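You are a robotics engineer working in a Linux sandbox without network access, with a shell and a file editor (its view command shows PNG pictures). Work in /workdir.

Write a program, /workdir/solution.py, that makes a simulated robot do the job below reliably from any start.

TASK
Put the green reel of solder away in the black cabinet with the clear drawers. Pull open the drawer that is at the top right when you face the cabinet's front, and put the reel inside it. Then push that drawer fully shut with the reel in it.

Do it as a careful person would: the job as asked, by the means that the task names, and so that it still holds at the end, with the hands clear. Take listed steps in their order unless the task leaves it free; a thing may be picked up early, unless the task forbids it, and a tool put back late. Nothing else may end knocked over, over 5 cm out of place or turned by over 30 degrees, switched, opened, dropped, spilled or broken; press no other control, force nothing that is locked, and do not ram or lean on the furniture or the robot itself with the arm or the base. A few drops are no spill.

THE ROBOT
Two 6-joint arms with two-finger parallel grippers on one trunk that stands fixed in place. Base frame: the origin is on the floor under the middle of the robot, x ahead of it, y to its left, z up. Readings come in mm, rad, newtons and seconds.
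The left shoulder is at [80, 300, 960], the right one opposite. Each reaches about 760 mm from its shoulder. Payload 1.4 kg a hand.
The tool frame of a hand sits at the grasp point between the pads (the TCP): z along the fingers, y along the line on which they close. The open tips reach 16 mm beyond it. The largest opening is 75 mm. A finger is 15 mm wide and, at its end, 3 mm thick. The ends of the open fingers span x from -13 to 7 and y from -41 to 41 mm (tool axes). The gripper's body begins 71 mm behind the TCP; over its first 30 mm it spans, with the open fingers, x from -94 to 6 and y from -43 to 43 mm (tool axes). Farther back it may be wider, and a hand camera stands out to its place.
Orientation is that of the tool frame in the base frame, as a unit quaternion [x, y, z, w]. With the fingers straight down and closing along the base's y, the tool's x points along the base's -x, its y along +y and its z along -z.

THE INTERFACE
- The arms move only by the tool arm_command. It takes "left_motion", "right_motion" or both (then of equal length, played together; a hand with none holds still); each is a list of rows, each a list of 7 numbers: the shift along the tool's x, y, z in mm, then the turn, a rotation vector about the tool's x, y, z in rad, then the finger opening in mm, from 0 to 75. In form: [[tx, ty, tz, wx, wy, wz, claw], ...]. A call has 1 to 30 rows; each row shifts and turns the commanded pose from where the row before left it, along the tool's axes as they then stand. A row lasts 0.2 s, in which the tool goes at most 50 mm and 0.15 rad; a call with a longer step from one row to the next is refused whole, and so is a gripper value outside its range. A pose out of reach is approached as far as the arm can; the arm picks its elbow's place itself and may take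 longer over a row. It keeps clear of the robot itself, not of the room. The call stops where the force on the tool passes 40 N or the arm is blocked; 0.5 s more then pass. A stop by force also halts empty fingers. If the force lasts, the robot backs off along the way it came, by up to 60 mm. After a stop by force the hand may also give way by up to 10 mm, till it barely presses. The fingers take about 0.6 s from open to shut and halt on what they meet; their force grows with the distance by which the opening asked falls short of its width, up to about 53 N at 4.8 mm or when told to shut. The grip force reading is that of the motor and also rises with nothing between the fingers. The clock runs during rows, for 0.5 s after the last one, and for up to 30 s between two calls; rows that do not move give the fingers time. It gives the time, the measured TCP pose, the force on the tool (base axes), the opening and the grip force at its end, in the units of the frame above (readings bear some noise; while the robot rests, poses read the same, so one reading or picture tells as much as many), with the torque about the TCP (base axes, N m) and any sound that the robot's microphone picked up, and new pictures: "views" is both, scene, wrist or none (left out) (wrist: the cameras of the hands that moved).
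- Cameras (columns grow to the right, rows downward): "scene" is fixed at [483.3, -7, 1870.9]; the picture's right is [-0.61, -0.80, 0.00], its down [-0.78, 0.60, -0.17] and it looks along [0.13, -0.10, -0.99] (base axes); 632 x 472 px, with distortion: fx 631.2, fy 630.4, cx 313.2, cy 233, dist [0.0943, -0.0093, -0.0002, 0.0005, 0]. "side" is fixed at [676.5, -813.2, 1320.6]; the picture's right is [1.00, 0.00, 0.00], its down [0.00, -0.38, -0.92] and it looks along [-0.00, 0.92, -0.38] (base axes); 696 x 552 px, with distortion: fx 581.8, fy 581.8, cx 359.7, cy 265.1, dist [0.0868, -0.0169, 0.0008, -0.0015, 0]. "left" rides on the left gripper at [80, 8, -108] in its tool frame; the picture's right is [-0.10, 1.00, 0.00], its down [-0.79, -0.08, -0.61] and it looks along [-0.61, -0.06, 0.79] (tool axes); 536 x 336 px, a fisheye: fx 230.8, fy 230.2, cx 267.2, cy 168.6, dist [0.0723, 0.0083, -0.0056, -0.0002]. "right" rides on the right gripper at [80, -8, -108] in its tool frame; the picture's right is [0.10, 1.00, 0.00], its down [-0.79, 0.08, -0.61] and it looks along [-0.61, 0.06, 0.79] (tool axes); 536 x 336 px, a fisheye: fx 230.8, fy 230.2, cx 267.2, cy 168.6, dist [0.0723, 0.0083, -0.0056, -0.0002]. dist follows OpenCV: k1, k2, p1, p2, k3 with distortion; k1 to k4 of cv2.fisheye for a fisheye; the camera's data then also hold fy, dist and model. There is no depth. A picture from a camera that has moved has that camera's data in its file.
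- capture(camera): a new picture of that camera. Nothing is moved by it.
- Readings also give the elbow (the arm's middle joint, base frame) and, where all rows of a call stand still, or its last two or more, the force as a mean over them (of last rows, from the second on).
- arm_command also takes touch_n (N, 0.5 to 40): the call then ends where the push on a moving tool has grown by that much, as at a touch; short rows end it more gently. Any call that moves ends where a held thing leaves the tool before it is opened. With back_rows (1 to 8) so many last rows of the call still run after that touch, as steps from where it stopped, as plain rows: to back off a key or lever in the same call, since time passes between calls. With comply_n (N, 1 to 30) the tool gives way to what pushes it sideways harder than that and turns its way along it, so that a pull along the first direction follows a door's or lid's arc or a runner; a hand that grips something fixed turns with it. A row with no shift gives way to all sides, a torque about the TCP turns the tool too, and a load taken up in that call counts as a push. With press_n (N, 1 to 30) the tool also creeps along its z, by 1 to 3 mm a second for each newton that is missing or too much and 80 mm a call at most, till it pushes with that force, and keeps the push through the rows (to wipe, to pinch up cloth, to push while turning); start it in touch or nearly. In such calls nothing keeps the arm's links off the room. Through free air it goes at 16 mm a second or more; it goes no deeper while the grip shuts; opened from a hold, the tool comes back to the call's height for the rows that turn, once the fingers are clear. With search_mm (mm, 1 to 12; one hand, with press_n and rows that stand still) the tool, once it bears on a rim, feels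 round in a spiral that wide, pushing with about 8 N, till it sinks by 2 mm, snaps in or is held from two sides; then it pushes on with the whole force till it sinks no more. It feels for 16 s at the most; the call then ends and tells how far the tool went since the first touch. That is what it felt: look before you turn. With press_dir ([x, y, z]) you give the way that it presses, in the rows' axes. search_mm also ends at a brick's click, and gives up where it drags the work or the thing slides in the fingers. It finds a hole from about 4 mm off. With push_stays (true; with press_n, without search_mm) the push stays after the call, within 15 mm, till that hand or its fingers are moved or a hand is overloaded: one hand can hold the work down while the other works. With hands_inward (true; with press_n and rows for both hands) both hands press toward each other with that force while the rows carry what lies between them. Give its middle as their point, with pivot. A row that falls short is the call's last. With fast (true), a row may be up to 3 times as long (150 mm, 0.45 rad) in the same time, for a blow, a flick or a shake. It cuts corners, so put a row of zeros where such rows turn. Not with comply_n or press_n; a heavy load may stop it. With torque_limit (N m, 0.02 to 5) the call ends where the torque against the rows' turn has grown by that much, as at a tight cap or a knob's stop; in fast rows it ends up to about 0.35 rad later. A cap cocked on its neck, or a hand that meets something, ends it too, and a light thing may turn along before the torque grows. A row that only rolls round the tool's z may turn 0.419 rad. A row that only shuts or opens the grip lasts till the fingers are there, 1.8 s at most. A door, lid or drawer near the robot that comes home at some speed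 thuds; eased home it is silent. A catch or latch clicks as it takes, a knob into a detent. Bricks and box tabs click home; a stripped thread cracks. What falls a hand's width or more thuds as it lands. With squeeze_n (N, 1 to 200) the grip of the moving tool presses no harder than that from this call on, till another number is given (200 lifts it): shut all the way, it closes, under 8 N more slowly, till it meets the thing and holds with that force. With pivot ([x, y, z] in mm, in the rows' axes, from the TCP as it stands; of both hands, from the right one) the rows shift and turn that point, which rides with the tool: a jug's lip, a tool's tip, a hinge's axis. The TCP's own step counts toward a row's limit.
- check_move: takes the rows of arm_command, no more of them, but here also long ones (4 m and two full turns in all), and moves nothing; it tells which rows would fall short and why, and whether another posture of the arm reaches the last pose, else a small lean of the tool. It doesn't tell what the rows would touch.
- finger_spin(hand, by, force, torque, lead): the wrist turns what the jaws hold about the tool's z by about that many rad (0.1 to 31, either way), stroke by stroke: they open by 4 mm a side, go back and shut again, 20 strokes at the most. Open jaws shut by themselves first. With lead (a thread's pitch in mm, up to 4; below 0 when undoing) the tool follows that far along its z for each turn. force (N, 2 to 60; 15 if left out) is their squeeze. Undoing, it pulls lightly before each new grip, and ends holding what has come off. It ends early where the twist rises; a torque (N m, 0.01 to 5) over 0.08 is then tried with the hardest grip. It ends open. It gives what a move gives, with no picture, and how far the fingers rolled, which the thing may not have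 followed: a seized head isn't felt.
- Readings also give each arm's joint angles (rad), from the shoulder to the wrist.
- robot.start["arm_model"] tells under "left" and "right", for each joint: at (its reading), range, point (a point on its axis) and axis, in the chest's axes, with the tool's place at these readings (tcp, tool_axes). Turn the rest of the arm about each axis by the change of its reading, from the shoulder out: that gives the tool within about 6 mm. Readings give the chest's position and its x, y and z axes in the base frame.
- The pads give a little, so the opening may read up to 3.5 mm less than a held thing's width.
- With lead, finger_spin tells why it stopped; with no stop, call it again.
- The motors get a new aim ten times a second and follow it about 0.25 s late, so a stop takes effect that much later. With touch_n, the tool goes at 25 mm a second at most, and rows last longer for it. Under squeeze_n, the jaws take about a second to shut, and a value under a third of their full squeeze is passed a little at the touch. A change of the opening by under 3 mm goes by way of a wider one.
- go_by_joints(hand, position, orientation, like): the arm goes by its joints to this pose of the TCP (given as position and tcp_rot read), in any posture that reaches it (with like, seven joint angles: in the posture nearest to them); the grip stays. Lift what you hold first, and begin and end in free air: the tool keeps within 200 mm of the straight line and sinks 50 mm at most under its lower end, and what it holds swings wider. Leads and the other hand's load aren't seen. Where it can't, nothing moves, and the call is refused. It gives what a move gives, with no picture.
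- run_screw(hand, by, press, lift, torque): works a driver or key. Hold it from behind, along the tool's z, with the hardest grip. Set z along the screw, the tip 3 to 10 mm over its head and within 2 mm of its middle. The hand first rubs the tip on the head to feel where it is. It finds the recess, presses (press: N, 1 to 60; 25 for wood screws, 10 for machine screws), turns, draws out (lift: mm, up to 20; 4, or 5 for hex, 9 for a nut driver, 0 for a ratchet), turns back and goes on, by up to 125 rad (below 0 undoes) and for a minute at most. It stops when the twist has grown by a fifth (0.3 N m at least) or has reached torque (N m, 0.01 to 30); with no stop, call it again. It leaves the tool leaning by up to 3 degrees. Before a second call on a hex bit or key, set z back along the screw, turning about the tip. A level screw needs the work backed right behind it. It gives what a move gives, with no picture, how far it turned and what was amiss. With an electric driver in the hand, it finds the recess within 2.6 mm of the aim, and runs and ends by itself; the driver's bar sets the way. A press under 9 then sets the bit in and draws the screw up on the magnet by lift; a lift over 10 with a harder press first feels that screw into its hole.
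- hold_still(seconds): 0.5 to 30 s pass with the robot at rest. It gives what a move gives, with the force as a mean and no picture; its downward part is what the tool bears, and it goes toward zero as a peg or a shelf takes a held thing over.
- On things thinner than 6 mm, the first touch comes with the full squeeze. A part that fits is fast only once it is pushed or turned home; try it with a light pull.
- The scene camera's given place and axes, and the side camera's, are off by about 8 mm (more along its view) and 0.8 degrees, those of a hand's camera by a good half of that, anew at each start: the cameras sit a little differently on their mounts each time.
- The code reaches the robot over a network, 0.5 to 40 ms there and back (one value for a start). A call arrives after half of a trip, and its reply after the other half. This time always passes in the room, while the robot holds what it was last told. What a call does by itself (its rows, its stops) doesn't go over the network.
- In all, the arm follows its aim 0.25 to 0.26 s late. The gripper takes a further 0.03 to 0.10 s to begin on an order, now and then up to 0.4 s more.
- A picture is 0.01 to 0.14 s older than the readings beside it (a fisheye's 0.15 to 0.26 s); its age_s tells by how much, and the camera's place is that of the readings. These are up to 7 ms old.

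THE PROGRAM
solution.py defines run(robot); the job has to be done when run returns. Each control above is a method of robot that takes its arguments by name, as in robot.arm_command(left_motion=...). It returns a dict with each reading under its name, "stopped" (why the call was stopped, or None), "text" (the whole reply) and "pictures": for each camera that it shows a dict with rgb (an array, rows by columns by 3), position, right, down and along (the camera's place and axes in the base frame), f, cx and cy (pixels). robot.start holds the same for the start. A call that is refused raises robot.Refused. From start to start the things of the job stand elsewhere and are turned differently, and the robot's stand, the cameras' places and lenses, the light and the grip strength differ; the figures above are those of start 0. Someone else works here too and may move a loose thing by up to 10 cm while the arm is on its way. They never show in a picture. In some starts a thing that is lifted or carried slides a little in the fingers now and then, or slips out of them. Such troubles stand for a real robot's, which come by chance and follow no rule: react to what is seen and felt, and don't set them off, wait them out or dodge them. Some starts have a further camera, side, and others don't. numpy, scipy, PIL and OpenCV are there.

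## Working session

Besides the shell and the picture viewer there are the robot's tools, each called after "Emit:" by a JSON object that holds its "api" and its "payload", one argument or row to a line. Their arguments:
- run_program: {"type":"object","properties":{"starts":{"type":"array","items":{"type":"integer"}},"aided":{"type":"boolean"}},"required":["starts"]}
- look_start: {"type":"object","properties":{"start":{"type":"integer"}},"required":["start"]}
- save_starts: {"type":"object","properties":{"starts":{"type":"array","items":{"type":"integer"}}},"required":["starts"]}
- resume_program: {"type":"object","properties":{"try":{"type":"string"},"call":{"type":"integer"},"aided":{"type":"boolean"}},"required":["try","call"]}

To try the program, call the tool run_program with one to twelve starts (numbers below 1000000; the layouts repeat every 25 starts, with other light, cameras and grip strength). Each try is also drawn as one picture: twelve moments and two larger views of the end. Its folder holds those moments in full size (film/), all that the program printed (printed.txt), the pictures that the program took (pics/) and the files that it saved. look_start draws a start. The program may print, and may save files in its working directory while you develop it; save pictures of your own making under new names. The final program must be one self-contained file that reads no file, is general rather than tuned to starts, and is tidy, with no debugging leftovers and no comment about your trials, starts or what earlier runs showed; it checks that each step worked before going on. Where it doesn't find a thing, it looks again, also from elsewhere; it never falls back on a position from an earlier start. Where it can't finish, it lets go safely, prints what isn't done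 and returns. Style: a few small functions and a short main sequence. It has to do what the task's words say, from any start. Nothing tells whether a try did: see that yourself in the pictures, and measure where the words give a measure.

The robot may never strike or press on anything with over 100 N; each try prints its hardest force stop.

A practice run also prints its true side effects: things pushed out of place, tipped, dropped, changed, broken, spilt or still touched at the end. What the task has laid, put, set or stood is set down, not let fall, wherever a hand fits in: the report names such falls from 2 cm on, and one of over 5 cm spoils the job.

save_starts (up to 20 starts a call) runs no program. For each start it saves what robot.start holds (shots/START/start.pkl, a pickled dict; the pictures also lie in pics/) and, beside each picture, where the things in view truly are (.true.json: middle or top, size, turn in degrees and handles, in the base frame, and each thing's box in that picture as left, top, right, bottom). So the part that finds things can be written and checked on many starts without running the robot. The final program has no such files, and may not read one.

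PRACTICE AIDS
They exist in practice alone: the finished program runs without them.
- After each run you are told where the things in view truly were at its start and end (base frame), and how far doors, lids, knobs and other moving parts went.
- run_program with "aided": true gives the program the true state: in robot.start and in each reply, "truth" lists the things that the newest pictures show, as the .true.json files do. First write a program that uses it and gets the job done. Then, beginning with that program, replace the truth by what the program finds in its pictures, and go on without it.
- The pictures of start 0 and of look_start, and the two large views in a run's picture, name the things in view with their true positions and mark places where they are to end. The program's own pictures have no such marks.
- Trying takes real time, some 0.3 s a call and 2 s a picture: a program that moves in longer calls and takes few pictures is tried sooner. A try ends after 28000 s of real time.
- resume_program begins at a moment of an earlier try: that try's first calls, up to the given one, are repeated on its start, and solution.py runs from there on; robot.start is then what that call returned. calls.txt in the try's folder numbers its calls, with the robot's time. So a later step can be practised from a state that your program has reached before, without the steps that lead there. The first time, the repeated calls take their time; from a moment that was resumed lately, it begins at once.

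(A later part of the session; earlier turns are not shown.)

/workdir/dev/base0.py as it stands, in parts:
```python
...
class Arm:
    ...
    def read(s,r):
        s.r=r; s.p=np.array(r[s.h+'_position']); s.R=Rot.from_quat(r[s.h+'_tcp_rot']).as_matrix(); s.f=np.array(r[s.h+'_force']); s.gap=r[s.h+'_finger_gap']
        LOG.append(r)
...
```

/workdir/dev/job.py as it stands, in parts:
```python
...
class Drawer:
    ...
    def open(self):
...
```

```bash
cd /workdir; cat dev/main.py
```

```text
"""Put the green reel of solder into the cabinet's top right drawer and shut that drawer.

The right arm does the job. Its readings are only roughly true, so it works in the frame of the
cabinet and corrects its pose from its own camera before every fine move. Lengths are in mm.
"""
import cv2
import numpy as np
from scipy import ndimage
from scipy.optimize import least_squares
from scipy.spatial.transform import Rotation

UP = np.array([0.0, 0.0, 1.0])
RANDOM = np.random.default_rng(0)

# The cabinet's frame lies in the middle of the top right drawer's front: x inward, y left, z up.
COLUMNS, ROWS, PITCH_Y, PITCH_Z = 4, 3, 102.0, 77.5
FRONT_W, FRONT_H, BARS_X = 95.0, 70.0, 2.0
MIDDLE = np.array([0, (COLUMNS - 1) * PITCH_Y, (1 - ROWS) * PITCH_Z]) / 2
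TAB_Z, RIM_Z, FLOOR_Z, BENCH_Z, TRAVEL = 5.5, 35.0, -29.5, -195.5, 125.0
REEL_R, REEL_H, FLANGE, BIN_H = 27.0, 28.0, 2.0, 125.0
SAFE_Z = 110.0
PARKING = np.array([430.0, -400.0, 1045.0])

# The robot: its six moving joints, their dead band, and its hand in tool axes.
JOINTS = [0, 1, 3, 4, 5, 6]
PLAY = np.radians([0.1, 0.75, 0.45, 0.45, 0.2, 0.1])
PRELOAD = np.radians([0, 5.5, 4.5, 12, 0, 0])
LEAST_ELBOW, STEADY_ELBOW = np.radians([28, 39])
TIP, OPEN = 16.0, 70
GRIP_POINT = np.array([0.0, 0.0, 6.0])
FINGER_EDGES = [([8.45, 6.2, -14.2], [8.67, 18.45, -44.3], 1, 10),
                ([-2.5, -1.17, 12.1], [-36.3, 0.56, -25.0], -1, 10),
                ([8.23, 1.55, 12.1], [8.21, 4.54, -3.9], 1, 5)]
FINGER = [(8, 2, 16), (8, 6, -14), (8, 19, -48), (-45, 19, -50), (-94, 12, -55), (-30, 4, -18), (-5, 2, 16)]
BODY = [(112, 23, -121), (108, 23, -95), (45, 15, -108), (6, 43, -100), (6, 43, -71), (-94, 43, -71), (-94, 43, -100),
        (-130, 35, -135), (-130, 35, -200), (-5, 40, -200), (6, 43, -100)]

CELL = 3.0
BENCH = np.moveaxis(np.mgrid[200:1000:CELL, -600:600:CELL], 0, 2)


class Unfinished(Exception):
    """The job cannot be carried on."""


# Geometry

def turn(vector):
    return Rotation.from_rotvec(vector).as_matrix()


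def turn_between(a, b):
    return Rotation.from_matrix(b @ a.T).as_rotvec()


def tool_axes(heading, tilt, roll=0.0):
    """Fingers tilted from straight down toward a heading, then rolled about their length (degrees)."""
    lean = Rotation.from_euler("ZY", [heading, -tilt], degrees=True).as_matrix()
    return lean @ np.diag([-1.0, 1.0, -1.0]) @ turn(np.radians(roll) * UP)


class Frame:
    """An upright frame."""

    def __init__(self, origin, yaw):
        self.origin, self.yaw, self.axes = origin, yaw, turn(np.radians(yaw) * UP)

    def at(self, *point):
        return self.origin + self.axes @ point

    def local(self, points):
        return (points - self.origin) @ self.axes


def hand_points(opening):
    """Points along the edges of the hand and its camera, in tool axes."""
    lines = np.add(FINGER, [0, opening / 2, 0]), np.array(BODY)
    half = np.vstack([np.linspace(line[:-1], line[1:], 4).reshape(-1, 3) for line in lines])
    return np.r_[half, half * [1, -1, 1]]


def clearance(points, boxes):
    """The least distance of points from boxes, each given as a frame and its half sizes."""
    gaps = [np.abs(frame.local(points)) - half for frame, half in boxes]
    return min((np.linalg.norm(np.maximum(gap, 0), axis=-1) + np.minimum(gap.max(-1), 0)).min() for gap in gaps)


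# Fitting outlines to pictures

class View:
    """A picture and its camera. A shift (move, turn about the pivot) displaces what the camera sees."""

    def __init__(self, picture):
        self.lens = picture
        self.rgb = picture["rgb"].astype(np.float32)
        self.grey = ndimage.gaussian_filter(self.rgb.mean(2), 0.6)
        self.log = np.log(self.grey + 8)
        self.p = self.pivot = np.array(picture["position"], float)
        self.R = np.array([picture["right"], picture["down"], picture["along"]], float).T

    def pixels(self, points, shift=np.zeros(6)):
        c = ((points - self.pivot) @ turn(-shift[..., 3:]) + shift[..., None, :3] + self.pivot - self.p) @ self.R
        lens, k = self.lens, self.lens["dist"]
        r = np.hypot(c[..., 0], c[..., 1]) + 1e-9
        if lens["model"] == "fisheye":
            a, terms = np.arctan2(r, c[..., 2]), [k[3], k[2], k[1], k[0], 1]
        else:
            a, terms = r / np.maximum(c[..., 2], 0.3 * r), [k[4], k[1], k[0], 1]
        scale = a * np.polyval(terms, a * a) / r
        return c[..., :2] * scale[..., None] * [lens["f"], lens["fy"]] + [lens["cx"], lens["cy"]]

    def corrected(self, p, R, shift):
        """Where a pose that rides with the camera truly is, if things appear displaced by this shift."""
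        back = turn(-shift[3:])
        return self.pivot + back @ (p - self.pivot - shift[:3]), back @ R


def sample(image, pixels):
    return ndimage.map_coordinates(image, [pixels[..., 1], pixels[..., 0]], order=1, cval=np.nan)


def search(score, spread, trials=None):
    """The best-scoring shift, by random trials that narrow down on the best ones."""
    trials = RANDOM.normal(size=(5000, 6)) * spread if trials is None else trials
    for narrowing in 0.6 ** np.arange(1, 9):
        best = trials[np.argsort(-score(trials))[:40]]
        trials = np.r_[best, np.repeat(best, 12, 0) + RANDOM.normal(size=(480, 6)) * spread * narrowing]
    return best[0]


def edge_normals(view, outline, shift=np.zeros(6)):
    """An outline is points, directions along it, and directions toward its light side."""
    points, along, light = outline
    at = view.pixels(points, shift)
    tangent = view.pixels(points + along, shift) - at
    normal = np.c_[tangent[:, 1], -tangent[:, 0]] / np.linalg.norm(tangent, axis=1)[:, None]
    return at, normal * np.sign(((view.pixels(points + light, shift) - at) * normal).sum(1))[:, None]


def fit_edges(view, image, outline, shift, spread):
    """Refine a shift on the image's edges; also gives the share of the outline that is confirmed."""
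    for reach in (4, 3, 2):
        at, normal = edge_normals(view, outline, shift)
        steps = np.arange(-reach, reach + 0.1, 0.2)
        line, half = at[:, None] + steps[:, None] * normal[:, None], 0.75 * normal[:, None]
        rise = np.nan_to_num(sample(image, line + half) - sample(image, line - half))
        peak = rise.argmax(1)
        seen = (rise.max(1) > 12) & (peak > 0) & (peak < len(steps) - 1)
        found = at + steps[peak][:, None] * normal

        def misses(trial):
            return ((view.pixels(outline[0], trial) - found) * normal).sum(1)[seen]

        shift = least_squares(lambda s: np.r_[misses(s) / 0.6, s / spread], shift, loss="soft_l1", x_scale=spread).x
    return shift, (np.abs(misses(shift)) < 1).sum() / len(seen)


def fit_silhouette(view, image, outline, spread):
    _, normal = edge_normals(view, outline)
    soft = np.log(ndimage.gaussian_filter(image, 0.7) + 8)

    def score(shifts):
        at = view.pixels(outline[0], shifts)
        return np.nansum(np.clip(sample(soft, at + 2 * normal) - sample(soft, at - 2 * normal), -0.1, 1.0), -1)

    return fit_edges(view, image, outline, search(score, spread), spread)


def finger_outline(gap):
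    rows = [np.array([point + [0, gap / 2, 0], np.subtract(b, a) / 30, [0, outward, 0]]) * [1, side, 1]
            for side in (1, -1) for a, b, outward, count in FINGER_EDGES for point in np.linspace(a, b, count)]
    return np.swapaxes(rows, 0, 1)


# Seeing the cabinet

def fronts_outline(cabinet):
    """The edges between the drawer fronts and the black bars."""
    rows = []
    for column, row in np.ndindex(COLUMNS, ROWS):
        middle = np.array([BARS_X, column * PITCH_Y, -row * PITCH_Z])
        for side in (1, -1):
            for t in np.linspace(-0.4, 0.4, 7):
                rows.append([middle + [0, side * FRONT_W / 2, t * FRONT_H], [0, 0, 1], [0, -side, 0]])
                rows.append([middle + [0, t * FRONT_W, side * FRONT_H / 2], [0, 1, 0], [0, 0, -side]])
    outline = np.swapaxes(rows, 0, 1) @ cabinet.axes.T
    outline[0] += cabinet.origin
    return outline


def bars_score(view, outline, rough=False):
    """Scores shifts by how much darker the picture is on the bars than on the fronts beside them."""
    every, width, blur, inside = (5, 5, 2.5, 30) if rough else (3, 3, 1, 12)
    points, _, light = outline[:, ::every]
    dark = ndimage.gaussian_filter(ndimage.minimum_filter(view.log, width), blur)

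    def score(shifts):
        front, bar = (sample(dark, view.pixels(points + way * light, shifts)) for way in (inside, -3.5))
        return np.nansum(np.clip(front - bar, -0.5, 0.5), -1)

    return score


def fit_fronts(view, cabinet, spread):
    """The likeliest shift of the fronts in the view, or None. A fit that is off by a whole drawer is left out."""
    outline = fronts_outline(cabinet)
    score = bars_score(view, outline)
    fits = [fit_edges(view, view.grey, outline, search(score, spread), spread) for _ in range(6)]
    shift, share = max(fits, key=lambda fit: fit[1] - 0.01 * np.sum((fit[0] / spread) ** 2))
    return shift if share > 0.2 and np.linalg.norm(shift / spread) < 4 else None


def spot_cabinet(view):
    """The cabinet's frame, sought all over the bench, or None; and the shift by which it seems to lean."""
    outline, view.pivot = fronts_outline(Frame(view.p - MIDDLE, 0)), view.p
    rough, fine = bars_score(view, outline, rough=True), bars_score(view, outline)
    spread, fits = np.array([25, 25, 25, 0.04, 0.04, 0.15]), []
    for _ in range(6):
        trials = RANDOM.uniform([550, -450, 780, -0.08, -0.08, -1.3], [1000, 450, 940, 0.08, 0.08, 1.3], (15000, 6))
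        shift = search(rough, spread, trials - np.r_[view.p, 0, 0, 0])
        shift = search(fine, spread / 3, shift + RANDOM.normal(size=(2000, 6)) * spread / 3)
        fits.append(fit_edges(view, view.grey, outline, shift, np.repeat([1000, 1], 3)))
    shift, share = max(fits, key=lambda fit: fine(fit[0]))
    upright = Frame(view.p, Rotation.from_rotvec(shift[3:]).as_euler("zyx", degrees=True)[0])
    cabinet = Frame(upright.at(*(shift[:3] @ turn(shift[3:]) - MIDDLE)), upright.yaw)
    return cabinet if share > 0.5 else None, np.r_[0, 0, 0, turn_between(upright.axes, turn(shift[3:]))]


# Seeing the reel and the bin beside it

def greenness(view):
    r, g, b = np.moveaxis(ndimage.gaussian_filter(view.rgb, (0.6, 0.6, 0)), 2, 0)
    return 255 * np.clip(np.minimum(g - r, 2 * (g - b)) / (g + 15), 0, 0.5)


def reel_outline(top, camera):
    """The top flange's rim and the near side of the bottom flange."""
    angles = np.linspace(0, 2 * np.pi, 40, endpoint=False)
    out = np.c_[np.cos(angles), np.sin(angles), 0 * angles]
    facing = out[:, :2] @ (camera - top)[:2] / np.hypot(*(camera - top)[:2])
    drop = np.r_[FLANGE * (facing > 0), np.full((facing > 0.3).sum(), REEL_H)]
    out = np.r_[out, out[facing > 0.3]]
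    return np.array([top + REEL_R * out - drop[:, None] * UP, np.cross(UP, out), -out])


def from_above(view, image, z):
    """The image laid out on the level plane at height z."""
    return np.nan_to_num(sample(image, view.pixels(np.dstack([BENCH, np.full(BENCH.shape[:2], z)]))))


def spot_reel(view, z):
    """The middle of a green disc of the reel's size at height z, or None."""
    r = np.hypot(*np.mgrid[-48:49:CELL, -48:49:CELL])
    disc, ring = (r > 12) & (r < 26), (r > 38) & (r < 48)
    match = cv2.filter2D(from_above(view, greenness(view), z), -1, disc / disc.sum() - 3 * ring / ring.sum())
    best = np.unravel_index(match.argmax(), match.shape)
    return np.r_[BENCH[best], z] if match[best] > 60 else None


def spot_bin(view, z):
    """A list with the box round the blue bin that stands at height z, if there is one."""
    r, g, b = np.moveaxis(ndimage.gaussian_filter(view.rgb / np.percentile(view.rgb, 75, (0, 1)), (1, 1, 0)), 2, 0)
    blue = ndimage.binary_fill_holes((b - np.maximum(r, g) > 0.07 * (b + 0.1)) & (b > 0.25)).astype(float)
    covered = np.minimum(from_above(view, blue, z), from_above(view, blue, z + BIN_H)) > 0.5
    parts, count = ndimage.label(ndimage.binary_opening(covered, iterations=6))
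    if not count:
        return []
    middle, size, yaw = cv2.minAreaRect(BENCH[parts == np.bincount(parts[parts > 0]).argmax()].astype(np.float32))
    return [(Frame(np.r_[middle, z], yaw), np.r_[np.divide(size, 2) + CELL, BIN_H])]


# The right arm

class Arm:
    """p and R are the best guess of the tool's true pose: its reading plus the error last seen."""

    def __init__(self, robot):
        self.robot = robot
        model, chest = robot.start["arm_model"]["right"], np.array(robot.start["chest position"])
        self.home, self.points, self.axes, limits = (np.array(model[key])[JOINTS]
                                                     for key in ("at", "point", "axis", "range"))
        self.points += chest
        self.tool = model["tcp"] + chest, Rotation.from_matrix(np.transpose(model["tool_axes"])).as_matrix()
        self.limits = limits.T + [[0.05], [-0.05]]
        self.limits[0, 2] = LEAST_ELBOW
        self.error = np.zeros(3), np.eye(3)
        self.take(robot.start)
        self.command, self.way, self.opening = self.joints, np.zeros(6), 75
        self.mount = self.find_mount(View(robot.start["pictures"]["right"]))

    def take(self, reply):
        self.joints = np.array(reply["right_joint angles"])[JOINTS]
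        self.read = np.array(reply["right_position"]), Rotation.from_quat(reply["right_tcp_rot"]).as_matrix()
        self.gap = reply["right_finger_gap"]

    @property
    def p(self):
        return self.read[0] + self.error[0]

    @property
    def R(self):
        return self.error[1] @ self.read[1]

    @property
    def holding(self):
        return self.opening == 0 and self.gap > 40

    def bearing(self, p):
        return np.degrees(np.arctan2(*(p - self.points[0])[1::-1]))

    def find_mount(self, view):
        """The camera's true pose in tool axes, from how it sees the fingers."""
        view.p, view.R = (view.p - self.p) @ self.R, self.R.T @ view.R
        view.pivot = view.p
        shift, share = fit_silhouette(view, view.grey, finger_outline(self.gap), np.repeat([4, 0.004], 3))
        return view.corrected(view.p, view.R, shift * (share > 0.5))

    def forward(self, joints):
        p, R = self.tool
        for point, spin in zip(self.points[::-1], turn(self.axes * (joints - self.home)[:, None])[::-1]):
            p, R = point + spin @ (p - point), spin @ R
        return p, R

    def inverse(self, p, R, near):
        """Joint angles for a true pose. Where the arm is too short, the hand's tilt gives way."""
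        p, R = p - self.error[0], self.error[1].T @ R

        def misses(joints):
            at, axes = self.forward(joints)
            return np.r_[at - p, turn_between(R, axes) @ R * [300, 10, 300]]

        return least_squares(misses, np.clip(near, *self.limits), bounds=self.limits, xtol=1e-5).x

    def elbow(self, p, R):
        """The elbow's bend in a pose; 0 if the joints do not reach it."""
        joints = self.inverse(p, R, self.joints)
        return joints[2] if np.all((joints > self.limits[0] + 0.02) & (joints < self.limits[1] - 0.02)) else 0

    def steadied(self, p, R):
        """R, tilted up as far as it takes to keep the elbow well bent: stretched out, the arm sways."""
        while self.elbow(p, R) < STEADY_ELBOW and R[2, 2] < -0.2:
            R = turn(0.03 * np.cross(R[:, 2], UP)) @ R
        return R

    def send(self, rows, **options):
        """Play rows of shifts and turns; False if the arm did not get through them."""
        rows = [[*map(float, row), float(self.opening)] for row in rows]
        for first in range(0, len(rows), 30):
            try:
                reply = self.robot.arm_command(right_motion=rows[first:first + 30], **options)
            except self.robot.Refused:
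                break
            self.take(reply)
            if reply["stopped"] or "out of reach" in reply["text"]:
                break
        else:
            return True
        self.command, self.way = self.joints, np.zeros(6)
        return False

    def rows_to(self, command):
        poses = [self.forward(joints) for joints in (self.command, command)]
        count = 1 + int(max(np.linalg.norm(poses[1][0] - poses[0][0]) / 45,
                            np.linalg.norm(turn_between(poses[0][1], poses[1][1])) / 0.13))
        poses = [self.forward(joints) for joints in np.linspace(self.command, command, count + 1)]
        self.command = command
        return [np.r_[(p1 - p0) @ R0, turn_between(R0, R1) @ R0] for (p0, R0), (p1, R1) in zip(poses, poses[1:])]

    def move(self, p, R, **options):
        """Ease along a straight line; a joint that turns back is slowly taken across its dead band."""
        spin = turn_between(self.R, R)
        t = np.linspace(0, 1, min(27, 5 + int(1.1 * np.sqrt(np.linalg.norm(np.r_[p - self.p, 200 * spin])))))
        parts, path = t ** 3 * (10 - 15 * t + 6 * t * t), [self.joints]
        for part in parts:
            path.append(self.inverse(self.p + part * (p - self.p), turn(part * spin) @ self.R, path[-1]))
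        steps, rows = np.diff(path[1:], axis=0), []
        rates = steps / np.diff(parts)[:, None]
        for step, rate in zip(np.r_[np.zeros((3, 6)), steps], np.r_[rates[[0, 0, 0]], rates]):
            way = np.clip(self.way + np.clip(rate / np.radians(0.4), -0.4, 0.4), -1, 1)
            rows += self.rows_to(self.command + step + PLAY * (way - self.way))
            self.way = way
        return self.send(rows, **options)

    def go(self, p, R, within=25):
        """Move through free air, again while the tool is not that near; False if it was stopped on the way."""
        for _ in range(3):
            if not self.move(p, R):
                return False
            self.command = self.joints + PLAY * self.way
            if np.linalg.norm(p - self.p) < within:
                break
        return True

    def travel(self, p, R):
        return self.go(p, self.steadied(p, R))

    def feel(self, way, R, most, give, **options):
        """Creep on until the tool falls behind by that much, then ease off; False if nothing holds it back."""
        start, gone, asked = self.p, 0, 0
        while gone < most and asked - gone < give and self.move(start + (gone + 6) * way, R, **options):
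            gone, asked = (self.p - start) @ way, asked + 6
        self.way = np.zeros(6)
        self.send(self.rows_to(self.joints))
        return gone < most

    def drag(self, shift):
        """Slide along with the soft joints strained, so that the fingertip presses some newtons on what it lies on."""
        start = self.command
        end = start + self.inverse(self.p + shift, self.R, self.joints) - self.joints
        legs = (start, start + PRELOAD, 6), (start + PRELOAD, end + PRELOAD, 20), (end + PRELOAD, end, 6)
        self.send([row for leg in legs for command in np.linspace(*leg)[1:] for row in self.rows_to(command)])

    def grip(self, opening, **options):
        self.opening = opening
        self.send([np.zeros(6)] * 5, **options)

    def scene(self):
        return View(self.robot.capture(camera="scene")["pictures"]["scene"])

    def view(self):
        view = View(self.robot.capture(camera="right")["pictures"]["right"])
        view.p, view.R, view.pivot = self.p + self.R @ self.mount[0], self.R @ self.mount[1], self.p
        return view

    def sees(self, point, p, R):
        """Whether a point lies well within the picture of the hand's camera in that pose."""
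        right, down, along = ((point - p) @ R - self.mount[0]) @ self.mount[1]
        return abs(down) < 0.6 * along and abs(right) < along

    def correct(self, view, shift):
        p, R = view.corrected(self.p, self.R, shift)
        self.error = p - self.read[0], R @ self.read[1].T

    def locate(self, cabinet):
        """Correct the pose from the drawer fronts; False if they are not seen."""
        view = self.view()
        shift = fit_fronts(view, cabinet, np.repeat([15, 0.04], 3))
        if shift is not None:
            self.correct(view, shift)
        return shift is not None

    def sight_reel(self, top, doubt):
        """Correct the pose from the reel; False if the reel is not where it was."""
        view = self.view()
        shift, share = fit_silhouette(view, greenness(view), reel_outline(top, view.p), np.repeat([doubt, 0.01], 3))
        there = share > 0.5 and np.linalg.norm(shift[:2]) < 2.5 * doubt
        if there:
            self.correct(view, shift)
        return there
```

```bash
cd /workdir; cat dev/job.py
```

```text
# The drawer

def park(arm):
    """Take the hand out of the fixed camera's way, and give that camera's view."""
    arm.opening = OPEN
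    arm.travel(PARKING, tool_axes(0, 50))
    return arm.scene()


def find_cabinet(arm, scene):
    """Spot the cabinet with the hand's camera; the fixed camera then gives its place and turn more exactly."""
    for y, heading in ((0, 0), (-150, -20), (100, 25), (-50, -30)):
        arm.travel(np.array([470, y, 1040]), tool_axes(heading, 50))
        view = arm.view()
        cabinet, lean = spot_cabinet(view)
        if cabinet:
            break
    else:
        raise Unfinished("the cabinet was not found")
    arm.correct(view, lean)
    scene.pivot = cabinet.origin
    shift = fit_fronts(scene, cabinet, np.array([20, 20, 20, 0.015, 0.015, 0.05]))
    if shift is None:
        return cabinet
    arm.correct(scene, shift * [-1, -1, -1, 0, 0, -1])
    return Frame(cabinet.origin + shift[:3], cabinet.yaw + np.degrees(shift[5]))


class Drawer:
    """The top right drawer. The hand faces it to pull and push, and reaches in from the front or the side."""

    def __init__(self, arm, cabinet, scene):
        self.arm, self.cabinet, self.inward, self.scene_when_shut = arm, cabinet, cabinet.axes[:, 0], scene
        askew = arm.bearing(cabinet.origin) - cabinet.yaw
        x, y, heading, roll = (-70, 0, 3, -90) if askew < 40 else (-62, 5, 85, 90)
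        self.facing = tool_axes(cabinet.yaw + np.clip(1.25 * askew, -30, 30), 90, roll)
        self.middle, self.reaching = cabinet.at(x, y, 0), tool_axes(cabinet.yaw + heading, 50)
        self.reaching_error = self.facing_error = self.line_up((x - 75, y, 80), self.reaching)
        self.shut_at = cabinet.at(-TIP, 0, TAB_Z)
        self.box_when_open = Frame(cabinet.at(-72, 0, 0), cabinet.yaw), [78, 53, 40]

    def line_up(self, spot, R):
        """Correct the pose at a spot before the cabinet, or else a little way off; gives the readings' error."""
        for aside in ([0, 0, 0], [-25, 0, 20], [-50, 25, 40], [-60, -25, 20]):
            if self.arm.travel(self.cabinet.at(*np.add(spot, aside)), R) and self.arm.locate(self.cabinet):
                return self.arm.error
        raise Unfinished("the hand could not be lined up with the drawer")

    def face(self, x, z, within=25):
        self.arm.error = self.facing_error
        return self.arm.go(self.cabinet.at(x, 0, z), self.facing, within)

    def touch(self):
        return self.arm.feel(self.inward, self.facing, 40, give=6, touch_n=25)

    def pull(self):
        """Touch the front, pinch the tab and draw it out; True if the tab was held up to the drawer's stop."""
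        arm = self.arm
        arm.opening, opened = 44, False
        self.face(-70, TAB_Z)
        if self.face(-TIP - 14, TAB_Z, within=5) and self.touch():
            self.shut_at = arm.p
            arm.grip(0, squeeze_n=200)
            if 1.5 < arm.gap < 8 and arm.move(self.shut_at - (TRAVEL - 10) * self.inward, self.facing):
                arm.feel(-self.inward, self.facing, 40, give=7)
            opened = 1.5 < arm.gap < 8 and abs((self.shut_at - arm.p) @ self.inward - TRAVEL) < 15
        self.withdraw()
        return opened

    def push(self):
        """Push the front, a fingertip on either side of the tab; True if it stops where it was when shut."""
        arm = self.arm
        arm.opening = 44
        self.face(-TRAVEL - 65, SAFE_Z)
        self.face(-TRAVEL - 65, TAB_Z)
        self.face(-TRAVEL - 45, TAB_Z, within=5)
        arm.move(self.shut_at - 12 * self.inward, self.facing)
        shut = self.touch() and (self.shut_at - arm.p) @ self.inward < 4
        self.withdraw()
        return shut

    def withdraw(self):
        """Back away; once off the front, the fingers open wide so as not to drag the tab along."""
        self.arm.grip(54)
        self.arm.move(self.arm.p - 15 * self.inward, self.facing)
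        self.arm.opening = 75
        self.face(-TRAVEL - 65, TAB_Z)
        self.face(-TRAVEL - 65, SAFE_Z)

    def open(self):
        for _ in range(3):
            self.arm.opening = 75
            self.face(-TRAVEL - 40, SAFE_Z)
            self.facing_error = self.line_up((-130, 0, 25), self.facing)
            if self.pull():
                return
            self.push()
        raise Unfinished("the drawer did not open")

    def shut(self):
        """Shut the drawer, take the hand away and give the fixed camera's view of the outcome."""
        for _ in range(3):
            pushed, scene = self.push(), park(self.arm)
            if pushed and not self.sticks_out(scene):
                return scene
        raise Unfinished("the drawer did not shut")

    def lay_in(self):
        """Lower the held reel as far as the hand fits in, and let go only once it is inside."""
        arm = self.arm
        arm.error = self.reaching_error
        for aside in ([0, 0, 0], [0, -10, 0], [0, 10, 0], [12, 0, 0]):
            middle = self.middle + self.cabinet.axes @ aside
            R = arm.steadied(middle - self.reaching @ GRIP_POINT + 25 * UP, self.reaching)
            at = middle - R @ GRIP_POINT
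            inside = (arm.travel(at + SAFE_Z * UP, R) and arm.holding and arm.move(at + 50 * UP, R) and arm.holding
                      and arm.feel(-UP, R, 65, give=15) and arm.holding
                      and self.cabinet.local(arm.p + arm.R @ GRIP_POINT)[2] < RIM_Z + 7)
            if inside or not arm.holding:
                arm.grip(59)
            arm.travel(np.r_[arm.p[:2], at[2] + SAFE_Z], R)
            if not arm.holding:
                break
        return inside

    def change(self, scene, x_from, x_to):
        """How much lighter the fixed camera sees a stretch of the drawer's way than with the drawer shut."""
        strip = np.moveaxis(np.mgrid[x_from:x_to, -50:51, RIM_Z:RIM_Z + 1], 0, 3) @ self.cabinet.axes.T
        change = scene.log - self.scene_when_shut.log
        return sample(change, scene.pixels(self.cabinet.origin + strip[:, :, 0])) - np.median(change)

    def sticks_out(self, scene):
        """A drawer that is not shut lights up the strip before the black cabinet."""
        return np.percentile(self.change(scene, -40, 6), 95) > 0.15

    def pushed_in(self, scene):
        """No edge shows where the front of the open drawer belongs."""
        return np.ptp(np.median(self.change(scene, -132, -100), 1)) < 0.04

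    def shows_reel(self, scene):
        top = spot_reel(scene, self.cabinet.origin[2] + FLOOR_Z + REEL_H)
        return top is not None and np.abs(self.cabinet.local(top) + [TRAVEL / 2, 0, 0]).max() < 45


# The reel

def reel_on_bench(view, cabinet):
    return spot_reel(view, cabinet.origin[2] + BENCH_Z + REEL_H)


def seek_reel(arm, cabinet, scene):
    """The middle of the reel's top, from the fixed camera or else from the hand's at several places; or None."""
    top = reel_on_bench(scene, cabinet)
    for x, y in ((-100, -120), (-100, 20), (-260, 20), (-260, -140)):
        if top is None:
            over = cabinet.at(x, y, SAFE_Z)
            heading = arm.bearing(over)
            arm.travel(Frame(over, heading).at(-150, 0, 0), tool_axes(heading, 25))
            arm.locate(cabinet)
            top = reel_on_bench(arm.view(), cabinet)
    return top


def obstacles(scene, cabinet):
    """Boxes round the cabinet and the bin."""
    return [(Frame(cabinet.at(80, 153, -76), cabinet.yaw), [100, 207, 120])] + spot_bin(scene, cabinet.origin[2] + BENCH_Z)


def slant(heading, back, up):
    return Frame(np.zeros(3), heading).at(-back, 0, up)


def best(reaches):
    """The reach with the most room and the steadiest arm, or None."""
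    return max((reach for reach in reaches if reach.possible), key=lambda reach: reach.merit, default=None)


class Reach:
    """A pose of the hand at the top of a reel on the bench, and the slanting ways in and out."""

    def __init__(self, arm, top, boxes, lean, tilt, roll, opening, way):
        self.arm, self.top, self.boxes, self.opening, self.way = arm, top, boxes, opening, way
        self.R = tool_axes(arm.bearing(top) + lean, tilt, roll)
        self.at = top - UP - self.R @ self.contact()
        self.way_out = self.find_way_out()
        room = min(self.room(way), self.room(self.way_out))
        elbow = arm.elbow(self.at, self.R) if room > self.LEAST_ROOM and arm.sees(top, self.at + way, self.R) else 0
        self.possible = elbow > STEADY_ELBOW - 0.05
        self.merit = (min(room, 30) + 2 * min(room, 8) + 40 * min(elbow, 0.9)
                      - 0.12 * abs(lean) - 0.3 * tilt - np.hypot(*way[:2]) / 40)

    def room(self, way):
        path = self.at + np.r_[np.linspace(0 * way, way, 10), np.linspace(way, way + 140 * UP, 6)]
        return clearance(path[:, None] + hand_points(self.opening) @ self.R.T, self.boxes)

    def approach(self):
        return self.arm.travel(self.at + self.way + 140 * UP, self.R) and self.arm.travel(self.at + self.way, self.R)

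    def close_in(self):
        """Look at the reel at every stage of the way; False if it is no longer there."""
        arm = self.arm
        arm.opening = self.opening
        return self.approach() and arm.sight_reel(self.top, 16) and all(
            arm.go(self.at + part * self.way, self.R, within) and arm.sight_reel(self.top, 6)
            for part, within in self.STAGES)

    def leave(self, way):
        for spot in (self.at + way, self.at + way + 140 * UP):
            if not self.arm.travel(spot, self.R):
                self.arm.travel(spot, self.R)


class Grasp(Reach):
    """A hold on the reel's top flange."""
    LEAST_ROOM, STAGES = 3, ((0.5, 12), (0.18, 9), (0, 7))

    @classmethod
    def plan(cls, arm, top, boxes):
        return best(cls(arm, top, boxes, lean, tilt, 0, OPEN, slant(arm.bearing(top) + lean, back, 135))
                    for lean in range(-40, 51, 5) for tilt, back in ((42, 70), (42, 140), (47, 110), (52, 140)))

    def contact(self):
        return GRIP_POINT

    def find_way_out(self):
        return max((self.way * [k, k, 1] for k in (0, 0.25, 0.5, 1)), key=lambda way: min(self.room(way), 20))

    def pick(self):
        """Grip the reel and lift it as straight as there is room for; True if it is in the hand."""
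        arm = self.arm
        if self.close_in():
            if np.linalg.norm(self.at - arm.p) > 7:
                arm.move(self.at, self.R)
            arm.grip(0, squeeze_n=25)
        if arm.holding:
            self.leave(self.way_out)
        else:
            arm.grip(OPEN)
            self.leave(self.way)
        return arm.holding

    def set_down(self):
        self.approach()
        self.arm.go(self.at + 0.15 * self.way, self.R)
        self.arm.feel(-UP, self.R, 50, give=10)
        self.arm.grip(OPEN)
        self.leave(self.way)


class Rake(Reach):
    """A fingertip on the reel's top: it gets in where there is no room or reach for a grasp.

    The hand is rolled so that its camera stays clear of the bench.
    """
    LEAST_ROOM, STAGES = -22, ((0.55, 12), (0.3, 9))
    POSES = (58, -45, OPEN), (63, -52, OPEN), (70, -68, OPEN), (62, 75, 0), (64, -85, 0)

    @classmethod
    def plan(cls, arm, top, boxes, place):
        heading = np.degrees(np.arctan2(*(top - place)[1::-1]))
        return best(cls(arm, top, boxes, lean, *pose, slant(heading + swing, 140, 90))
                    for swing in (0, 20, -20, 40) for lean in range(-10, 56, 5) for pose in cls.POSES)

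    def contact(self):
        return [7, self.opening / 2, TIP]

    def find_way_out(self):
        return self.way * [0.5, 0.5, 0]

    def draw_toward(self, place):
        """Press lightly on the reel and slide it out along the way the hand came."""
        arm, out = self.arm, self.way_out / np.linalg.norm(self.way_out)
        if not (self.close_in() and arm.go(self.at + 8 * UP, self.R, within=9) and np.linalg.norm(arm.p - self.at) < 22):
            return self.leave(self.way)
        slide = out * np.clip((place - self.top) @ out + 20, 35, 90)
        arm.drag(slide)
        self.leave(slide + 135 * UP)


def stow_reel(arm, drawer):
    """Put the reel into the open drawer and see it lie there; False if it cannot be got at."""
    cabinet, scene = drawer.cabinet, park(arm)
    for _ in range(5):
        arm.error = drawer.reaching_error
        top = seek_reel(arm, cabinet, scene)
        grasp = top is not None and Grasp.plan(arm, top, obstacles(scene, cabinet) + [drawer.box_when_open])
        if not grasp or drawer.pushed_in(scene):
            break
        lifted = grasp.pick()
        if lifted and not drawer.pushed_in(arm.scene()):
            drawer.lay_in()
        if arm.holding:
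            grasp.set_down()
        scene = park(arm)
        if lifted and drawer.shows_reel(scene):
            return True
    return False


def bring_back(arm, drawer, place):
    """While the shut drawer leaves room for the hand, slide the reel back to about its first place."""
    for _ in range(4):
        arm.error = drawer.reaching_error
        scene = park(arm)
        top, boxes = seek_reel(arm, drawer.cabinet, scene), obstacles(scene, drawer.cabinet)
        if top is None:
            raise Unfinished("the reel was seen neither in the drawer nor on the bench")
        if np.linalg.norm(top - place) < 40 and Grasp.plan(arm, top, boxes + [drawer.box_when_open]):
            return
        rake = Rake.plan(arm, top, boxes, place)
        if not rake:
            return
        rake.draw_toward(place)


# The job

def put_reel_away(arm):
    scene = park(arm)
    cabinet = find_cabinet(arm, scene)
    place = seek_reel(arm, cabinet, scene)
    if place is None:
        raise Unfinished("the reel was not found")
    drawer = Drawer(arm, cabinet, scene)
    for _ in range(3):
        drawer.open()
        stowed = stow_reel(arm, drawer)
        scene = drawer.shut()
        if stowed and reel_on_bench(scene, cabinet) is None:
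            return
        bring_back(arm, drawer, place)
    raise Unfinished("the reel could not be put into the drawer")


def run(robot):
    arm = Arm(robot)
    try:
        put_reel_away(arm)
        print("Done: the reel is in the top right drawer, and the drawer is shut.")
    except Unfinished as reason:
        park(arm)
        print(f"Not done: {reason}.")
```

```bash
cd /workdir; cat dev/main.py dev/job.py > solution.py; python3 -c "import ast;ast.parse(open('solution.py').read())"; cat dev/debug.py; cat dev/brief.sh; cat dev/stop_rake.py
```

```text
import pickle, builtins, time
OUT = open('out.txt', 'w')
def print(*a): builtins.print(*a, file=OUT, flush=True)
LOG = []; REPLAY = []
np.set_printoptions(precision=1, suppress=True, linewidth=220)
def truth(r, name):
    return next((t for t in r.get('truth', []) if t['name'] == name), None)
def true_cabinet(robot):
    t = truth(robot.start, 'top right small parts cabinet drawer')
    yaw = np.degrees(np.arctan2(-t['axis'][1], -t['axis'][0])); axes = turn(np.radians(yaw) * UP)
    return np.array(t['handles'][0]) + axes @ [10, 0, -5.5], axes, yaw
class Spy:
    def __init__(s, robot):
        s.r = robot; s.last = s.start = REPLAY[0] if REPLAY else robot.start; s.Refused = robot.Refused; LOG.append(s.start)
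    def __getattr__(s, name):
        f = getattr(s.r, name)
        def call(**kw):
            if len(LOG) < len(REPLAY):
                r = REPLAY[len(LOG)]; assert r['call'] == name, (len(LOG), name)
            else: r = f(**kw)
            LOG.append(dict(r, call=name, kw=kw))
            if name != 'capture': s.last = r
            return r
        return call
def _wrap(cls, name, after):
    old = getattr(cls, name)
    def new(self, *a, **k):
        out = old(self, *a, **k); after(self, out, a, k); return out
    setattr(cls, name, new)
def angles(R): return np.array([np.degrees(np.arctan2(R[1, 2], R[0, 2])), np.degrees(np.arccos(-R[2, 2]))])
def _send(h, ok, a, k):
    r = h.robot.last; d = truth(r, 'top right small parts cabinet drawer'); e = truth(r, 'solder reel')
    print(f' t{r["time"]:.1f}', 'p', h.p, angles(h.R).round(), f'e{np.degrees(h.joints[2]):.0f}', 'miss', h.p - getattr(h, 'goal', h.p), 'lag', np.degrees(h.command - h.joints), 'f', np.round(r['right_force']), 'gap', h.gap,
          '|', d and d['now'], e and (np.array(e['centre'], int).tolist(), e['tilt']), *[l for l in r['text'].split('\n') if 'heard' in l or 'reach' in l], r['stopped'] or '')
_wrap(Arm, 'send', _send)
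_move = Arm.move
def _m(h, p, R, *a, **k):
    h.goal = p
    return _move(h, p, R, *a, **k)
Arm.move = _m
def _view(h, v, a, k): LOG[-1].update(view=(v.p, v.R), hand=(h.p, h.R), read=h.read, gap=h.gap, t=h.robot.last['time'], mount=h.mount, truth=h.robot.last.get('truth'))
_wrap(Arm, 'view', _view)
def _fix(name):
    def f(h, out, a, k):
        first = (a[0].origin, a[0].yaw) if name == 'locate' else a[0]
        LOG[-1].update(kind=name, args=(first, 0), after=(h.p + h.R @ h.mount[0], h.R @ h.mount[1]))
        print(name, len(LOG) - 1, bool(out), round(FITS[-1][1], 2), max(round(f[1], 2) for f in FITS[-6:]), 'shift', h.p - LOG[-1]['hand'][0], 'offset', h.error[0], 'twist', np.degrees(Rotation.from_matrix(h.error[1]).as_rotvec()), 'p', h.p)
    return f
_wrap(Arm, 'locate', _fix('locate')); _wrap(Arm, 'sight_reel', _fix('reel'))
_run = run
def run(robot):
    try: _run(Spy(robot))
    finally: pickle.dump(LOG, open('log.pkl', 'wb'))
def true_local(robot, name):
    if 'truth' not in robot.start: return None
    O, A, yaw = true_cabinet(robot); e = truth(robot.last, name)
    return e and ((np.array(e['centre']) - O) @ A, e['tilt'])
FITS = []
_fe = fit_edges
def fit_edges(*a):
    FITS.append(_fe(*a)); return FITS[-1]

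def _wrapf(name, after):
    old = globals()[name]
    def new(*a, **k):
        out = old(*a, **k); after(out, a); return out
    globals()[name] = new
CAB = []
def _cab(c, a):
    CAB.append(c); print('CABINET', c.origin, round(c.yaw, 1), 'truth' in a[0].robot.start and true_cabinet(a[0].robot)[::2], a[0].error[0], np.degrees(Rotation.from_matrix(a[0].error[1]).as_rotvec()), [round(float(f[1]), 2) for f in FITS[-12:]])
_wrapf('find_cabinet', _cab)
_wrapf('seek_reel', lambda top, a: print('FOUND', top is not None and a[1].local(top), 'true', true_local(a[0].robot, 'solder reel')))
_wrapf('best', lambda g, a: print('PLAN', g and (type(g).__name__, angles(g.R), round(np.degrees(np.arctan2(g.R[2, 1], -g.R[2, 0]))), g.opening, g.way, round(g.room(g.way)), round(g.room(g.way_out)), round(np.degrees(g.arm.elbow(g.at, g.R))))))
_wrap(Rake, 'draw_toward', lambda d, ok, a, k: print('RAKED', true_local(d.arm.robot, 'solder reel')))
_wrapf('stow_reel', lambda ok, a: print('STOWED', ok, true_local(a[0].robot, 'solder reel')))
_wrap(Drawer, 'pull', lambda d, ok, a, k: print('PULLED', ok, 'touch', d.cabinet.local(d.shut_at)))
_wrap(Drawer, 'push', lambda d, ok, a, k: print('PUSHED', ok))
_wrap(Drawer, 'lay_in', lambda d, ok, a, k: print('LAID', ok))
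_wrap(Drawer, 'shows_reel', lambda d, ok, a, k: ok and print('SHOWS', ok))
_wrap(Grasp, 'pick', lambda d, ok, a, k: print('PICKED', ok))
_wrap(Arm, 'feel', lambda h, ok, a, k: print('FELT', ok, CAB[0].local(h.p + h.R @ GRIP_POINT), angles(h.R), f'e{np.degrees(h.joints[2]):.0f}', h.holding and true_local(h.robot, 'solder reel')))
_wrap(Drawer, 'sticks_out', lambda d, ok, a, k: print('STICKS', ok))
_wrap(Drawer, 'pushed_in', lambda d, ok, a, k: print('PUSHEDIN', ok, round(float(np.ptp(np.median(d.change(a[0], -132, -100), 1))), 3)))
_wrap(Arm, 'drag', lambda d, ok, a, k: print('DRAGGED', a))
for d in runs/$1_*; do echo "== $d"; grep -E "${2:-^[A-Z]|False|heard|stop}" $d/out.txt | cut -c1-${3:-200}; done
def _halt(*a): raise Unfinished('halted')
_wrapf('bring_back', _halt)
```

Emit:
{"api": "run_program", "payload": {
  "starts": [101,103,111]
}}

```text
start 101: the program ran to its end; ended at 212 s after 75 calls; force stops 0; side effects: none; picture: runs/042_start101/film.png
truly, at the start (base frame, mm): top right small parts cabinet drawer middle [860.0, -173.0, 925.0], slid to 0.0 (shut 0.0, open 125.0); solder reel middle [684.0, -280.0, 754.0], turned 153.0 degrees; cell tester's contact clip middle [465.0, 283.0, 770.0], turned to -0.0 degrees (shut 0.0, open 100.0); tester's TEST key middle [474.0, 257.0, 764.0], slid to -0.0 (shut 0.0, open 2.0); cell tester middle [495.0, 280.0, 754.0], turned -96.0 degrees; rechargeable cell middle [488.0, 375.0, 742.0], turned -66.0 degrees; small circuit board middle [450.0, 420.0, 744.0], turned -83.0 degrees; rechargeable cell middle [529.0, 348.0, 742.0], turned -116.0 degrees; small circuit board middle [542.0, 418.0, 744.0], turned -89.0 degrees; parts bin middle [540.0, -150.0, 802.0], turned -90.0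 degrees; pencil middle [270.0, 150.0, 744.0], turned -90.0 degrees; cell charger's contact clip middle [600.0, 375.0, 770.0], turned to -0.0 degrees (shut 0.0, open 100.0); steel parts dish middle [520.0, 100.0, 761.0], turned -90.0 degrees; used adapter board middle [270.0, -100.0, 744.0], turned -90.0 degrees; cell charger middle [641.0, 375.0, 757.0], turned -90.0 degrees; used adapter board middle [595.0, -135.0, 748.0], turned -104.0 degrees
truly, at the end (base frame, mm): top right small parts cabinet drawer middle [860.0, -173.0, 925.0], slid to -0.0 (shut 0.0, open 125.0); solder reel middle [839.0, -170.0, 920.0], turned 105.0 degrees; cell tester's contact clip middle [465.0, 283.0, 770.0], turned to -0.0 degrees (shut 0.0, open 100.0); tester's TEST key middle [474.0, 257.0, 764.0], slid to -0.0 (shut 0.0, open 2.0); cell tester middle [495.0, 280.0, 754.0], turned -96.0 degrees; rechargeable cell middle [488.0, 375.0, 742.0], turned -66.0 degrees; small circuit board middle [450.0, 420.0, 744.0], turned -83.0 degrees; rechargeable cell middle [529.0, 348.0, 742.0], turned -116.0 degrees; small circuit board middle [542.0, 418.0, 744.0], turned -89.0 degrees; pencil middle [270.0, 150.0, 744.0], turned -90.0 degrees; cell charger's contact clip middle [600.0, 375.0, 770.0], turned to -0.0 degrees (shut 0.0, open 100.0); steel parts dish middle [520.0, 100.0, 761.0], turned -90.0 degrees; cell charger middle [641.0, 375.0, 757.0], turned -90.0 degrees; cross screwdriver middle [660.0, 230.0, 755.0], turned -6.0 degrees; reflow plate's knob middle [645.0, 482.0, 765.0], turned to 0.0 degrees (shut 0.0, open 120.0); insulating tape middle [445.0, -10.0, 749.0], turned -90.0 degrees
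truly, parts that move: top right small parts cabinet drawer slides from 0 (shut) to 125 (open) mm: 0 at the start, 0 to 124.8 on the way, -0 at the end; cell tester's contact clip turns from 0 (shut) to 100 (open) degrees: -0 at the start, -0 to -0 on the way, -0 at the end; tester's TEST key slides from 0 (shut) to 2 (open) mm: -0 at the start, -0 to -0 on the way, -0 at the end; cell charger's contact clip turns from 0 (shut) to 100 (open) degrees: -0 at the start, -0 to -0 on the way, -0 at the end; reflow plate's knob turns from 0 (shut) to 120 (open) degrees: 0 at the start, 0 to 0 on the way, 0 at the end; top third small parts cabinet drawer slides from 0 (shut) to 125 (open) mm: 0 at the start, 0 to 0 on the way, 0 at the end; middle right small parts cabinet drawer slides from 0 (shut) to 125 (open) mm: 0 at the start, 0 to 0 on the way, 0 at the end; middle third small parts cabinet drawer slides from 0 (shut) to 125 (open) mm: 0 at the start, 0 to 0 on the way, 0 at the end
Done: the reel is in the top right drawer, and the drawer is shut.

start 103: the program ran to its end; ended at 213 s after 74 calls; force stops 0; side effects: none; picture: runs/042_start103/film.png
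truly, at the start (base frame, mm): top right small parts cabinet drawer middle [769.0, -165.0, 925.0], slid to 0.0 (shut 0.0, open 125.0); solder reel middle [566.0, -127.0, 754.0], turned 168.0 degrees; top right small parts cabinet drawer inside top [770.0, -166.0, 906.0], turned -135.0 degrees; used adapter board middle [403.0, 304.0, 744.0], turned -135.0 degrees; insulating tape middle [590.0, 244.0, 749.0], turned -135.0 degrees; pencil middle [580.0, 481.0, 744.0], turned -135.0 degrees; parts bin middle [559.0, 78.0, 802.0], turned -135.0 degrees; box of wood screws middle [668.0, -251.0, 766.0], turned -51.0 degrees; steel parts dish middle [721.0, 269.0, 761.0], turned -135.0 degrees; used adapter board middle [608.0, 49.0, 748.0], turned -149.0 degrees; used adapter board middle [607.0, 1.0, 748.0], turned -127.0 degrees; middle right small parts cabinet drawer middle [769.0, -165.0, 848.0], slid to 0.0 (shut 0.0, open 125.0); bottom right small parts cabinet drawer middle [769.0, -165.0, 770.0], slid to 0.0 (shut 0.0, open 125.0); tester's TEST key middle [800.0, 412.0, 764.0], slid to -0.0 (shut 0.0, open 2.0); pliers middle [803.0, 156.0, 748.0], turned -126.0 degrees
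truly, at the end (base frame, mm): top right small parts cabinet drawer middle [769.0, -165.0, 925.0], slid to -0.0 (shut 0.0, open 125.0); solder reel middle [772.0, -154.0, 920.0], turned 162.0 degrees; top right small parts cabinet drawer inside top [770.0, -166.0, 906.0], turned -135.0 degrees; used adapter board middle [403.0, 304.0, 744.0], turned -135.0 degrees; insulating tape middle [590.0, 244.0, 749.0], turned -135.0 degrees; pencil middle [580.0, 481.0, 744.0], turned -135.0 degrees; parts bin middle [559.0, 78.0, 802.0], turned -135.0 degrees; steel parts dish middle [721.0, 269.0, 761.0], turned -135.0 degrees; used adapter board middle [608.0, 49.0, 748.0], turned -149.0 degrees; box of wood screws middle [668.0, -251.0, 766.0], turned -51.0 degrees; used adapter board middle [607.0, 1.0, 748.0], turned -127.0 degrees; tester's TEST key middle [800.0, 412.0, 764.0], slid to -0.0 (shut 0.0, open 2.0); middle right small parts cabinet drawer middle [769.0, -165.0, 848.0], slid to 0.0 (shut 0.0, open 125.0); pliers middle [803.0, 156.0, 748.0], turned -126.0 degrees
truly, parts that move: top right small parts cabinet drawer slides from 0 (shut) to 125 (open) mm: 0 at the start, 0 to 124.8 on the way, -0 at the end; middle right small parts cabinet drawer slides from 0 (shut) to 125 (open) mm: 0 at the start, 0 to 0 on the way, 0 at the end; bottom right small parts cabinet drawer slides from 0 (shut) to 125 (open) mm: 0 at the start, 0 to 0 on the way, 0 at the end; tester's TEST key slides from 0 (shut) to 2 (open) mm: -0 at the start, -0 to -0 on the way, -0 at the end; top third small parts cabinet drawer slides from 0 (shut) to 125 (open) mm: 0 at the start, 0 to 0 on the way, 0 at the end; middle third small parts cabinet drawer slides from 0 (shut) to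 125 (open) mm: 0 at the start, 0 to 0 on the way, 0 at the end; top second small parts cabinet drawer slides from 0 (shut) to 125 (open) mm: 0 at the start, 0 to 0 on the way, 0 at the end; bottom third small parts cabinet drawer slides from 0 (shut) to 125 (open) mm: 0 at the start, 0 to 0 on the way, 0 at the end
Done: the reel is in the top right drawer, and the drawer is shut.

start 111: the program ran to its end; ended at 204 s after 71 calls; force stops 0; side effects: none; picture: runs/042_start111/film.png
truly, at the start (base frame, mm): top right small parts cabinet drawer middle [860.0, -173.0, 925.0], slid to 0.0 (shut 0.0, open 125.0); solder reel middle [660.0, -277.0, 754.0], turned -45.0 degrees; cell tester's contact clip middle [465.0, 283.0, 770.0], turned to -0.0 degrees (shut 0.0, open 100.0); tester's TEST key middle [474.0, 257.0, 764.0], slid to -0.0 (shut 0.0, open 2.0); cell tester middle [495.0, 280.0, 754.0], turned -96.0 degrees; rechargeable cell middle [488.0, 375.0, 742.0], turned -66.0 degrees; small circuit board middle [450.0, 420.0, 744.0], turned -83.0 degrees; rechargeable cell middle [529.0, 348.0, 742.0], turned -116.0 degrees; small circuit board middle [542.0, 418.0, 744.0], turned -89.0 degrees; parts bin middle [540.0, -150.0, 802.0], turned -90.0 degrees; pencil middle [270.0, 150.0, 744.0], turned -90.0 degrees; cell charger's contact clip middle [600.0, 375.0, 770.0], turned to -0.0 degrees (shut 0.0, open 100.0); steel parts dish middle [520.0, 100.0, 761.0], turned -90.0 degrees; used adapter board middle [270.0, -100.0, 744.0], turned -90.0 degrees; cell charger middle [641.0, 375.0, 757.0], turned -90.0 degrees; used adapter board middle [595.0, -135.0, 748.0], turned -104.0 degrees
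truly, at the end (base frame, mm): top right small parts cabinet drawer middle [860.0, -173.0, 925.0], slid to -0.0 (shut 0.0, open 125.0); solder reel middle [836.0, -174.0, 920.0], turned -93.0 degrees; cell tester's contact clip middle [465.0, 283.0, 770.0], turned to -0.0 degrees (shut 0.0, open 100.0); tester's TEST key middle [474.0, 257.0, 764.0], slid to -0.0 (shut 0.0, open 2.0); cell tester middle [495.0, 280.0, 754.0], turned -96.0 degrees; rechargeable cell middle [488.0, 375.0, 742.0], turned -66.0 degrees; small circuit board middle [450.0, 420.0, 744.0], turned -83.0 degrees; rechargeable cell middle [529.0, 348.0, 742.0], turned -116.0 degrees; small circuit board middle [542.0, 418.0, 744.0], turned -89.0 degrees; pencil middle [270.0, 150.0, 744.0], turned -90.0 degrees; cell charger's contact clip middle [600.0, 375.0, 770.0], turned to -0.0 degrees (shut 0.0, open 100.0); small screw middle [511.0, 122.0, 756.0], turned -24.0 degrees; steel parts dish middle [520.0, 100.0, 761.0], turned -90.0 degrees; cell charger middle [641.0, 375.0, 757.0], turned -90.0 degrees; cross screwdriver middle [660.0, 230.0, 755.0], turned -6.0 degrees; reflow plate's knob middle [645.0, 482.0, 765.0], turned to 0.0 degrees (shut 0.0, open 120.0)
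truly, parts that move: top right small parts cabinet drawer slides from 0 (shut) to 125 (open) mm: 0 at the start, 0 to 124.8 on the way, -0 at the end; cell tester's contact clip turns from 0 (shut) to 100 (open) degrees: -0 at the start, -0 to -0 on the way, -0 at the end; tester's TEST key slides from 0 (shut) to 2 (open) mm: -0 at the start, -0 to -0 on the way, -0 at the end; cell charger's contact clip turns from 0 (shut) to 100 (open) degrees: -0 at the start, -0 to -0 on the way, -0 at the end; reflow plate's knob turns from 0 (shut) to 120 (open) degrees: 0 at the start, 0 to 0 on the way, 0 at the end; top third small parts cabinet drawer slides from 0 (shut) to 125 (open) mm: 0 at the start, 0 to 0 on the way, 0 at the end; middle right small parts cabinet drawer slides from 0 (shut) to 125 (open) mm: 0 at the start, 0 to 0 on the way, 0 at the end; middle third small parts cabinet drawer slides from 0 (shut) to 125 (open) mm: 0 at the start, 0 to 0 on the way, 0 at the end
Done: the reel is in the top right drawer, and the drawer is shut.
```

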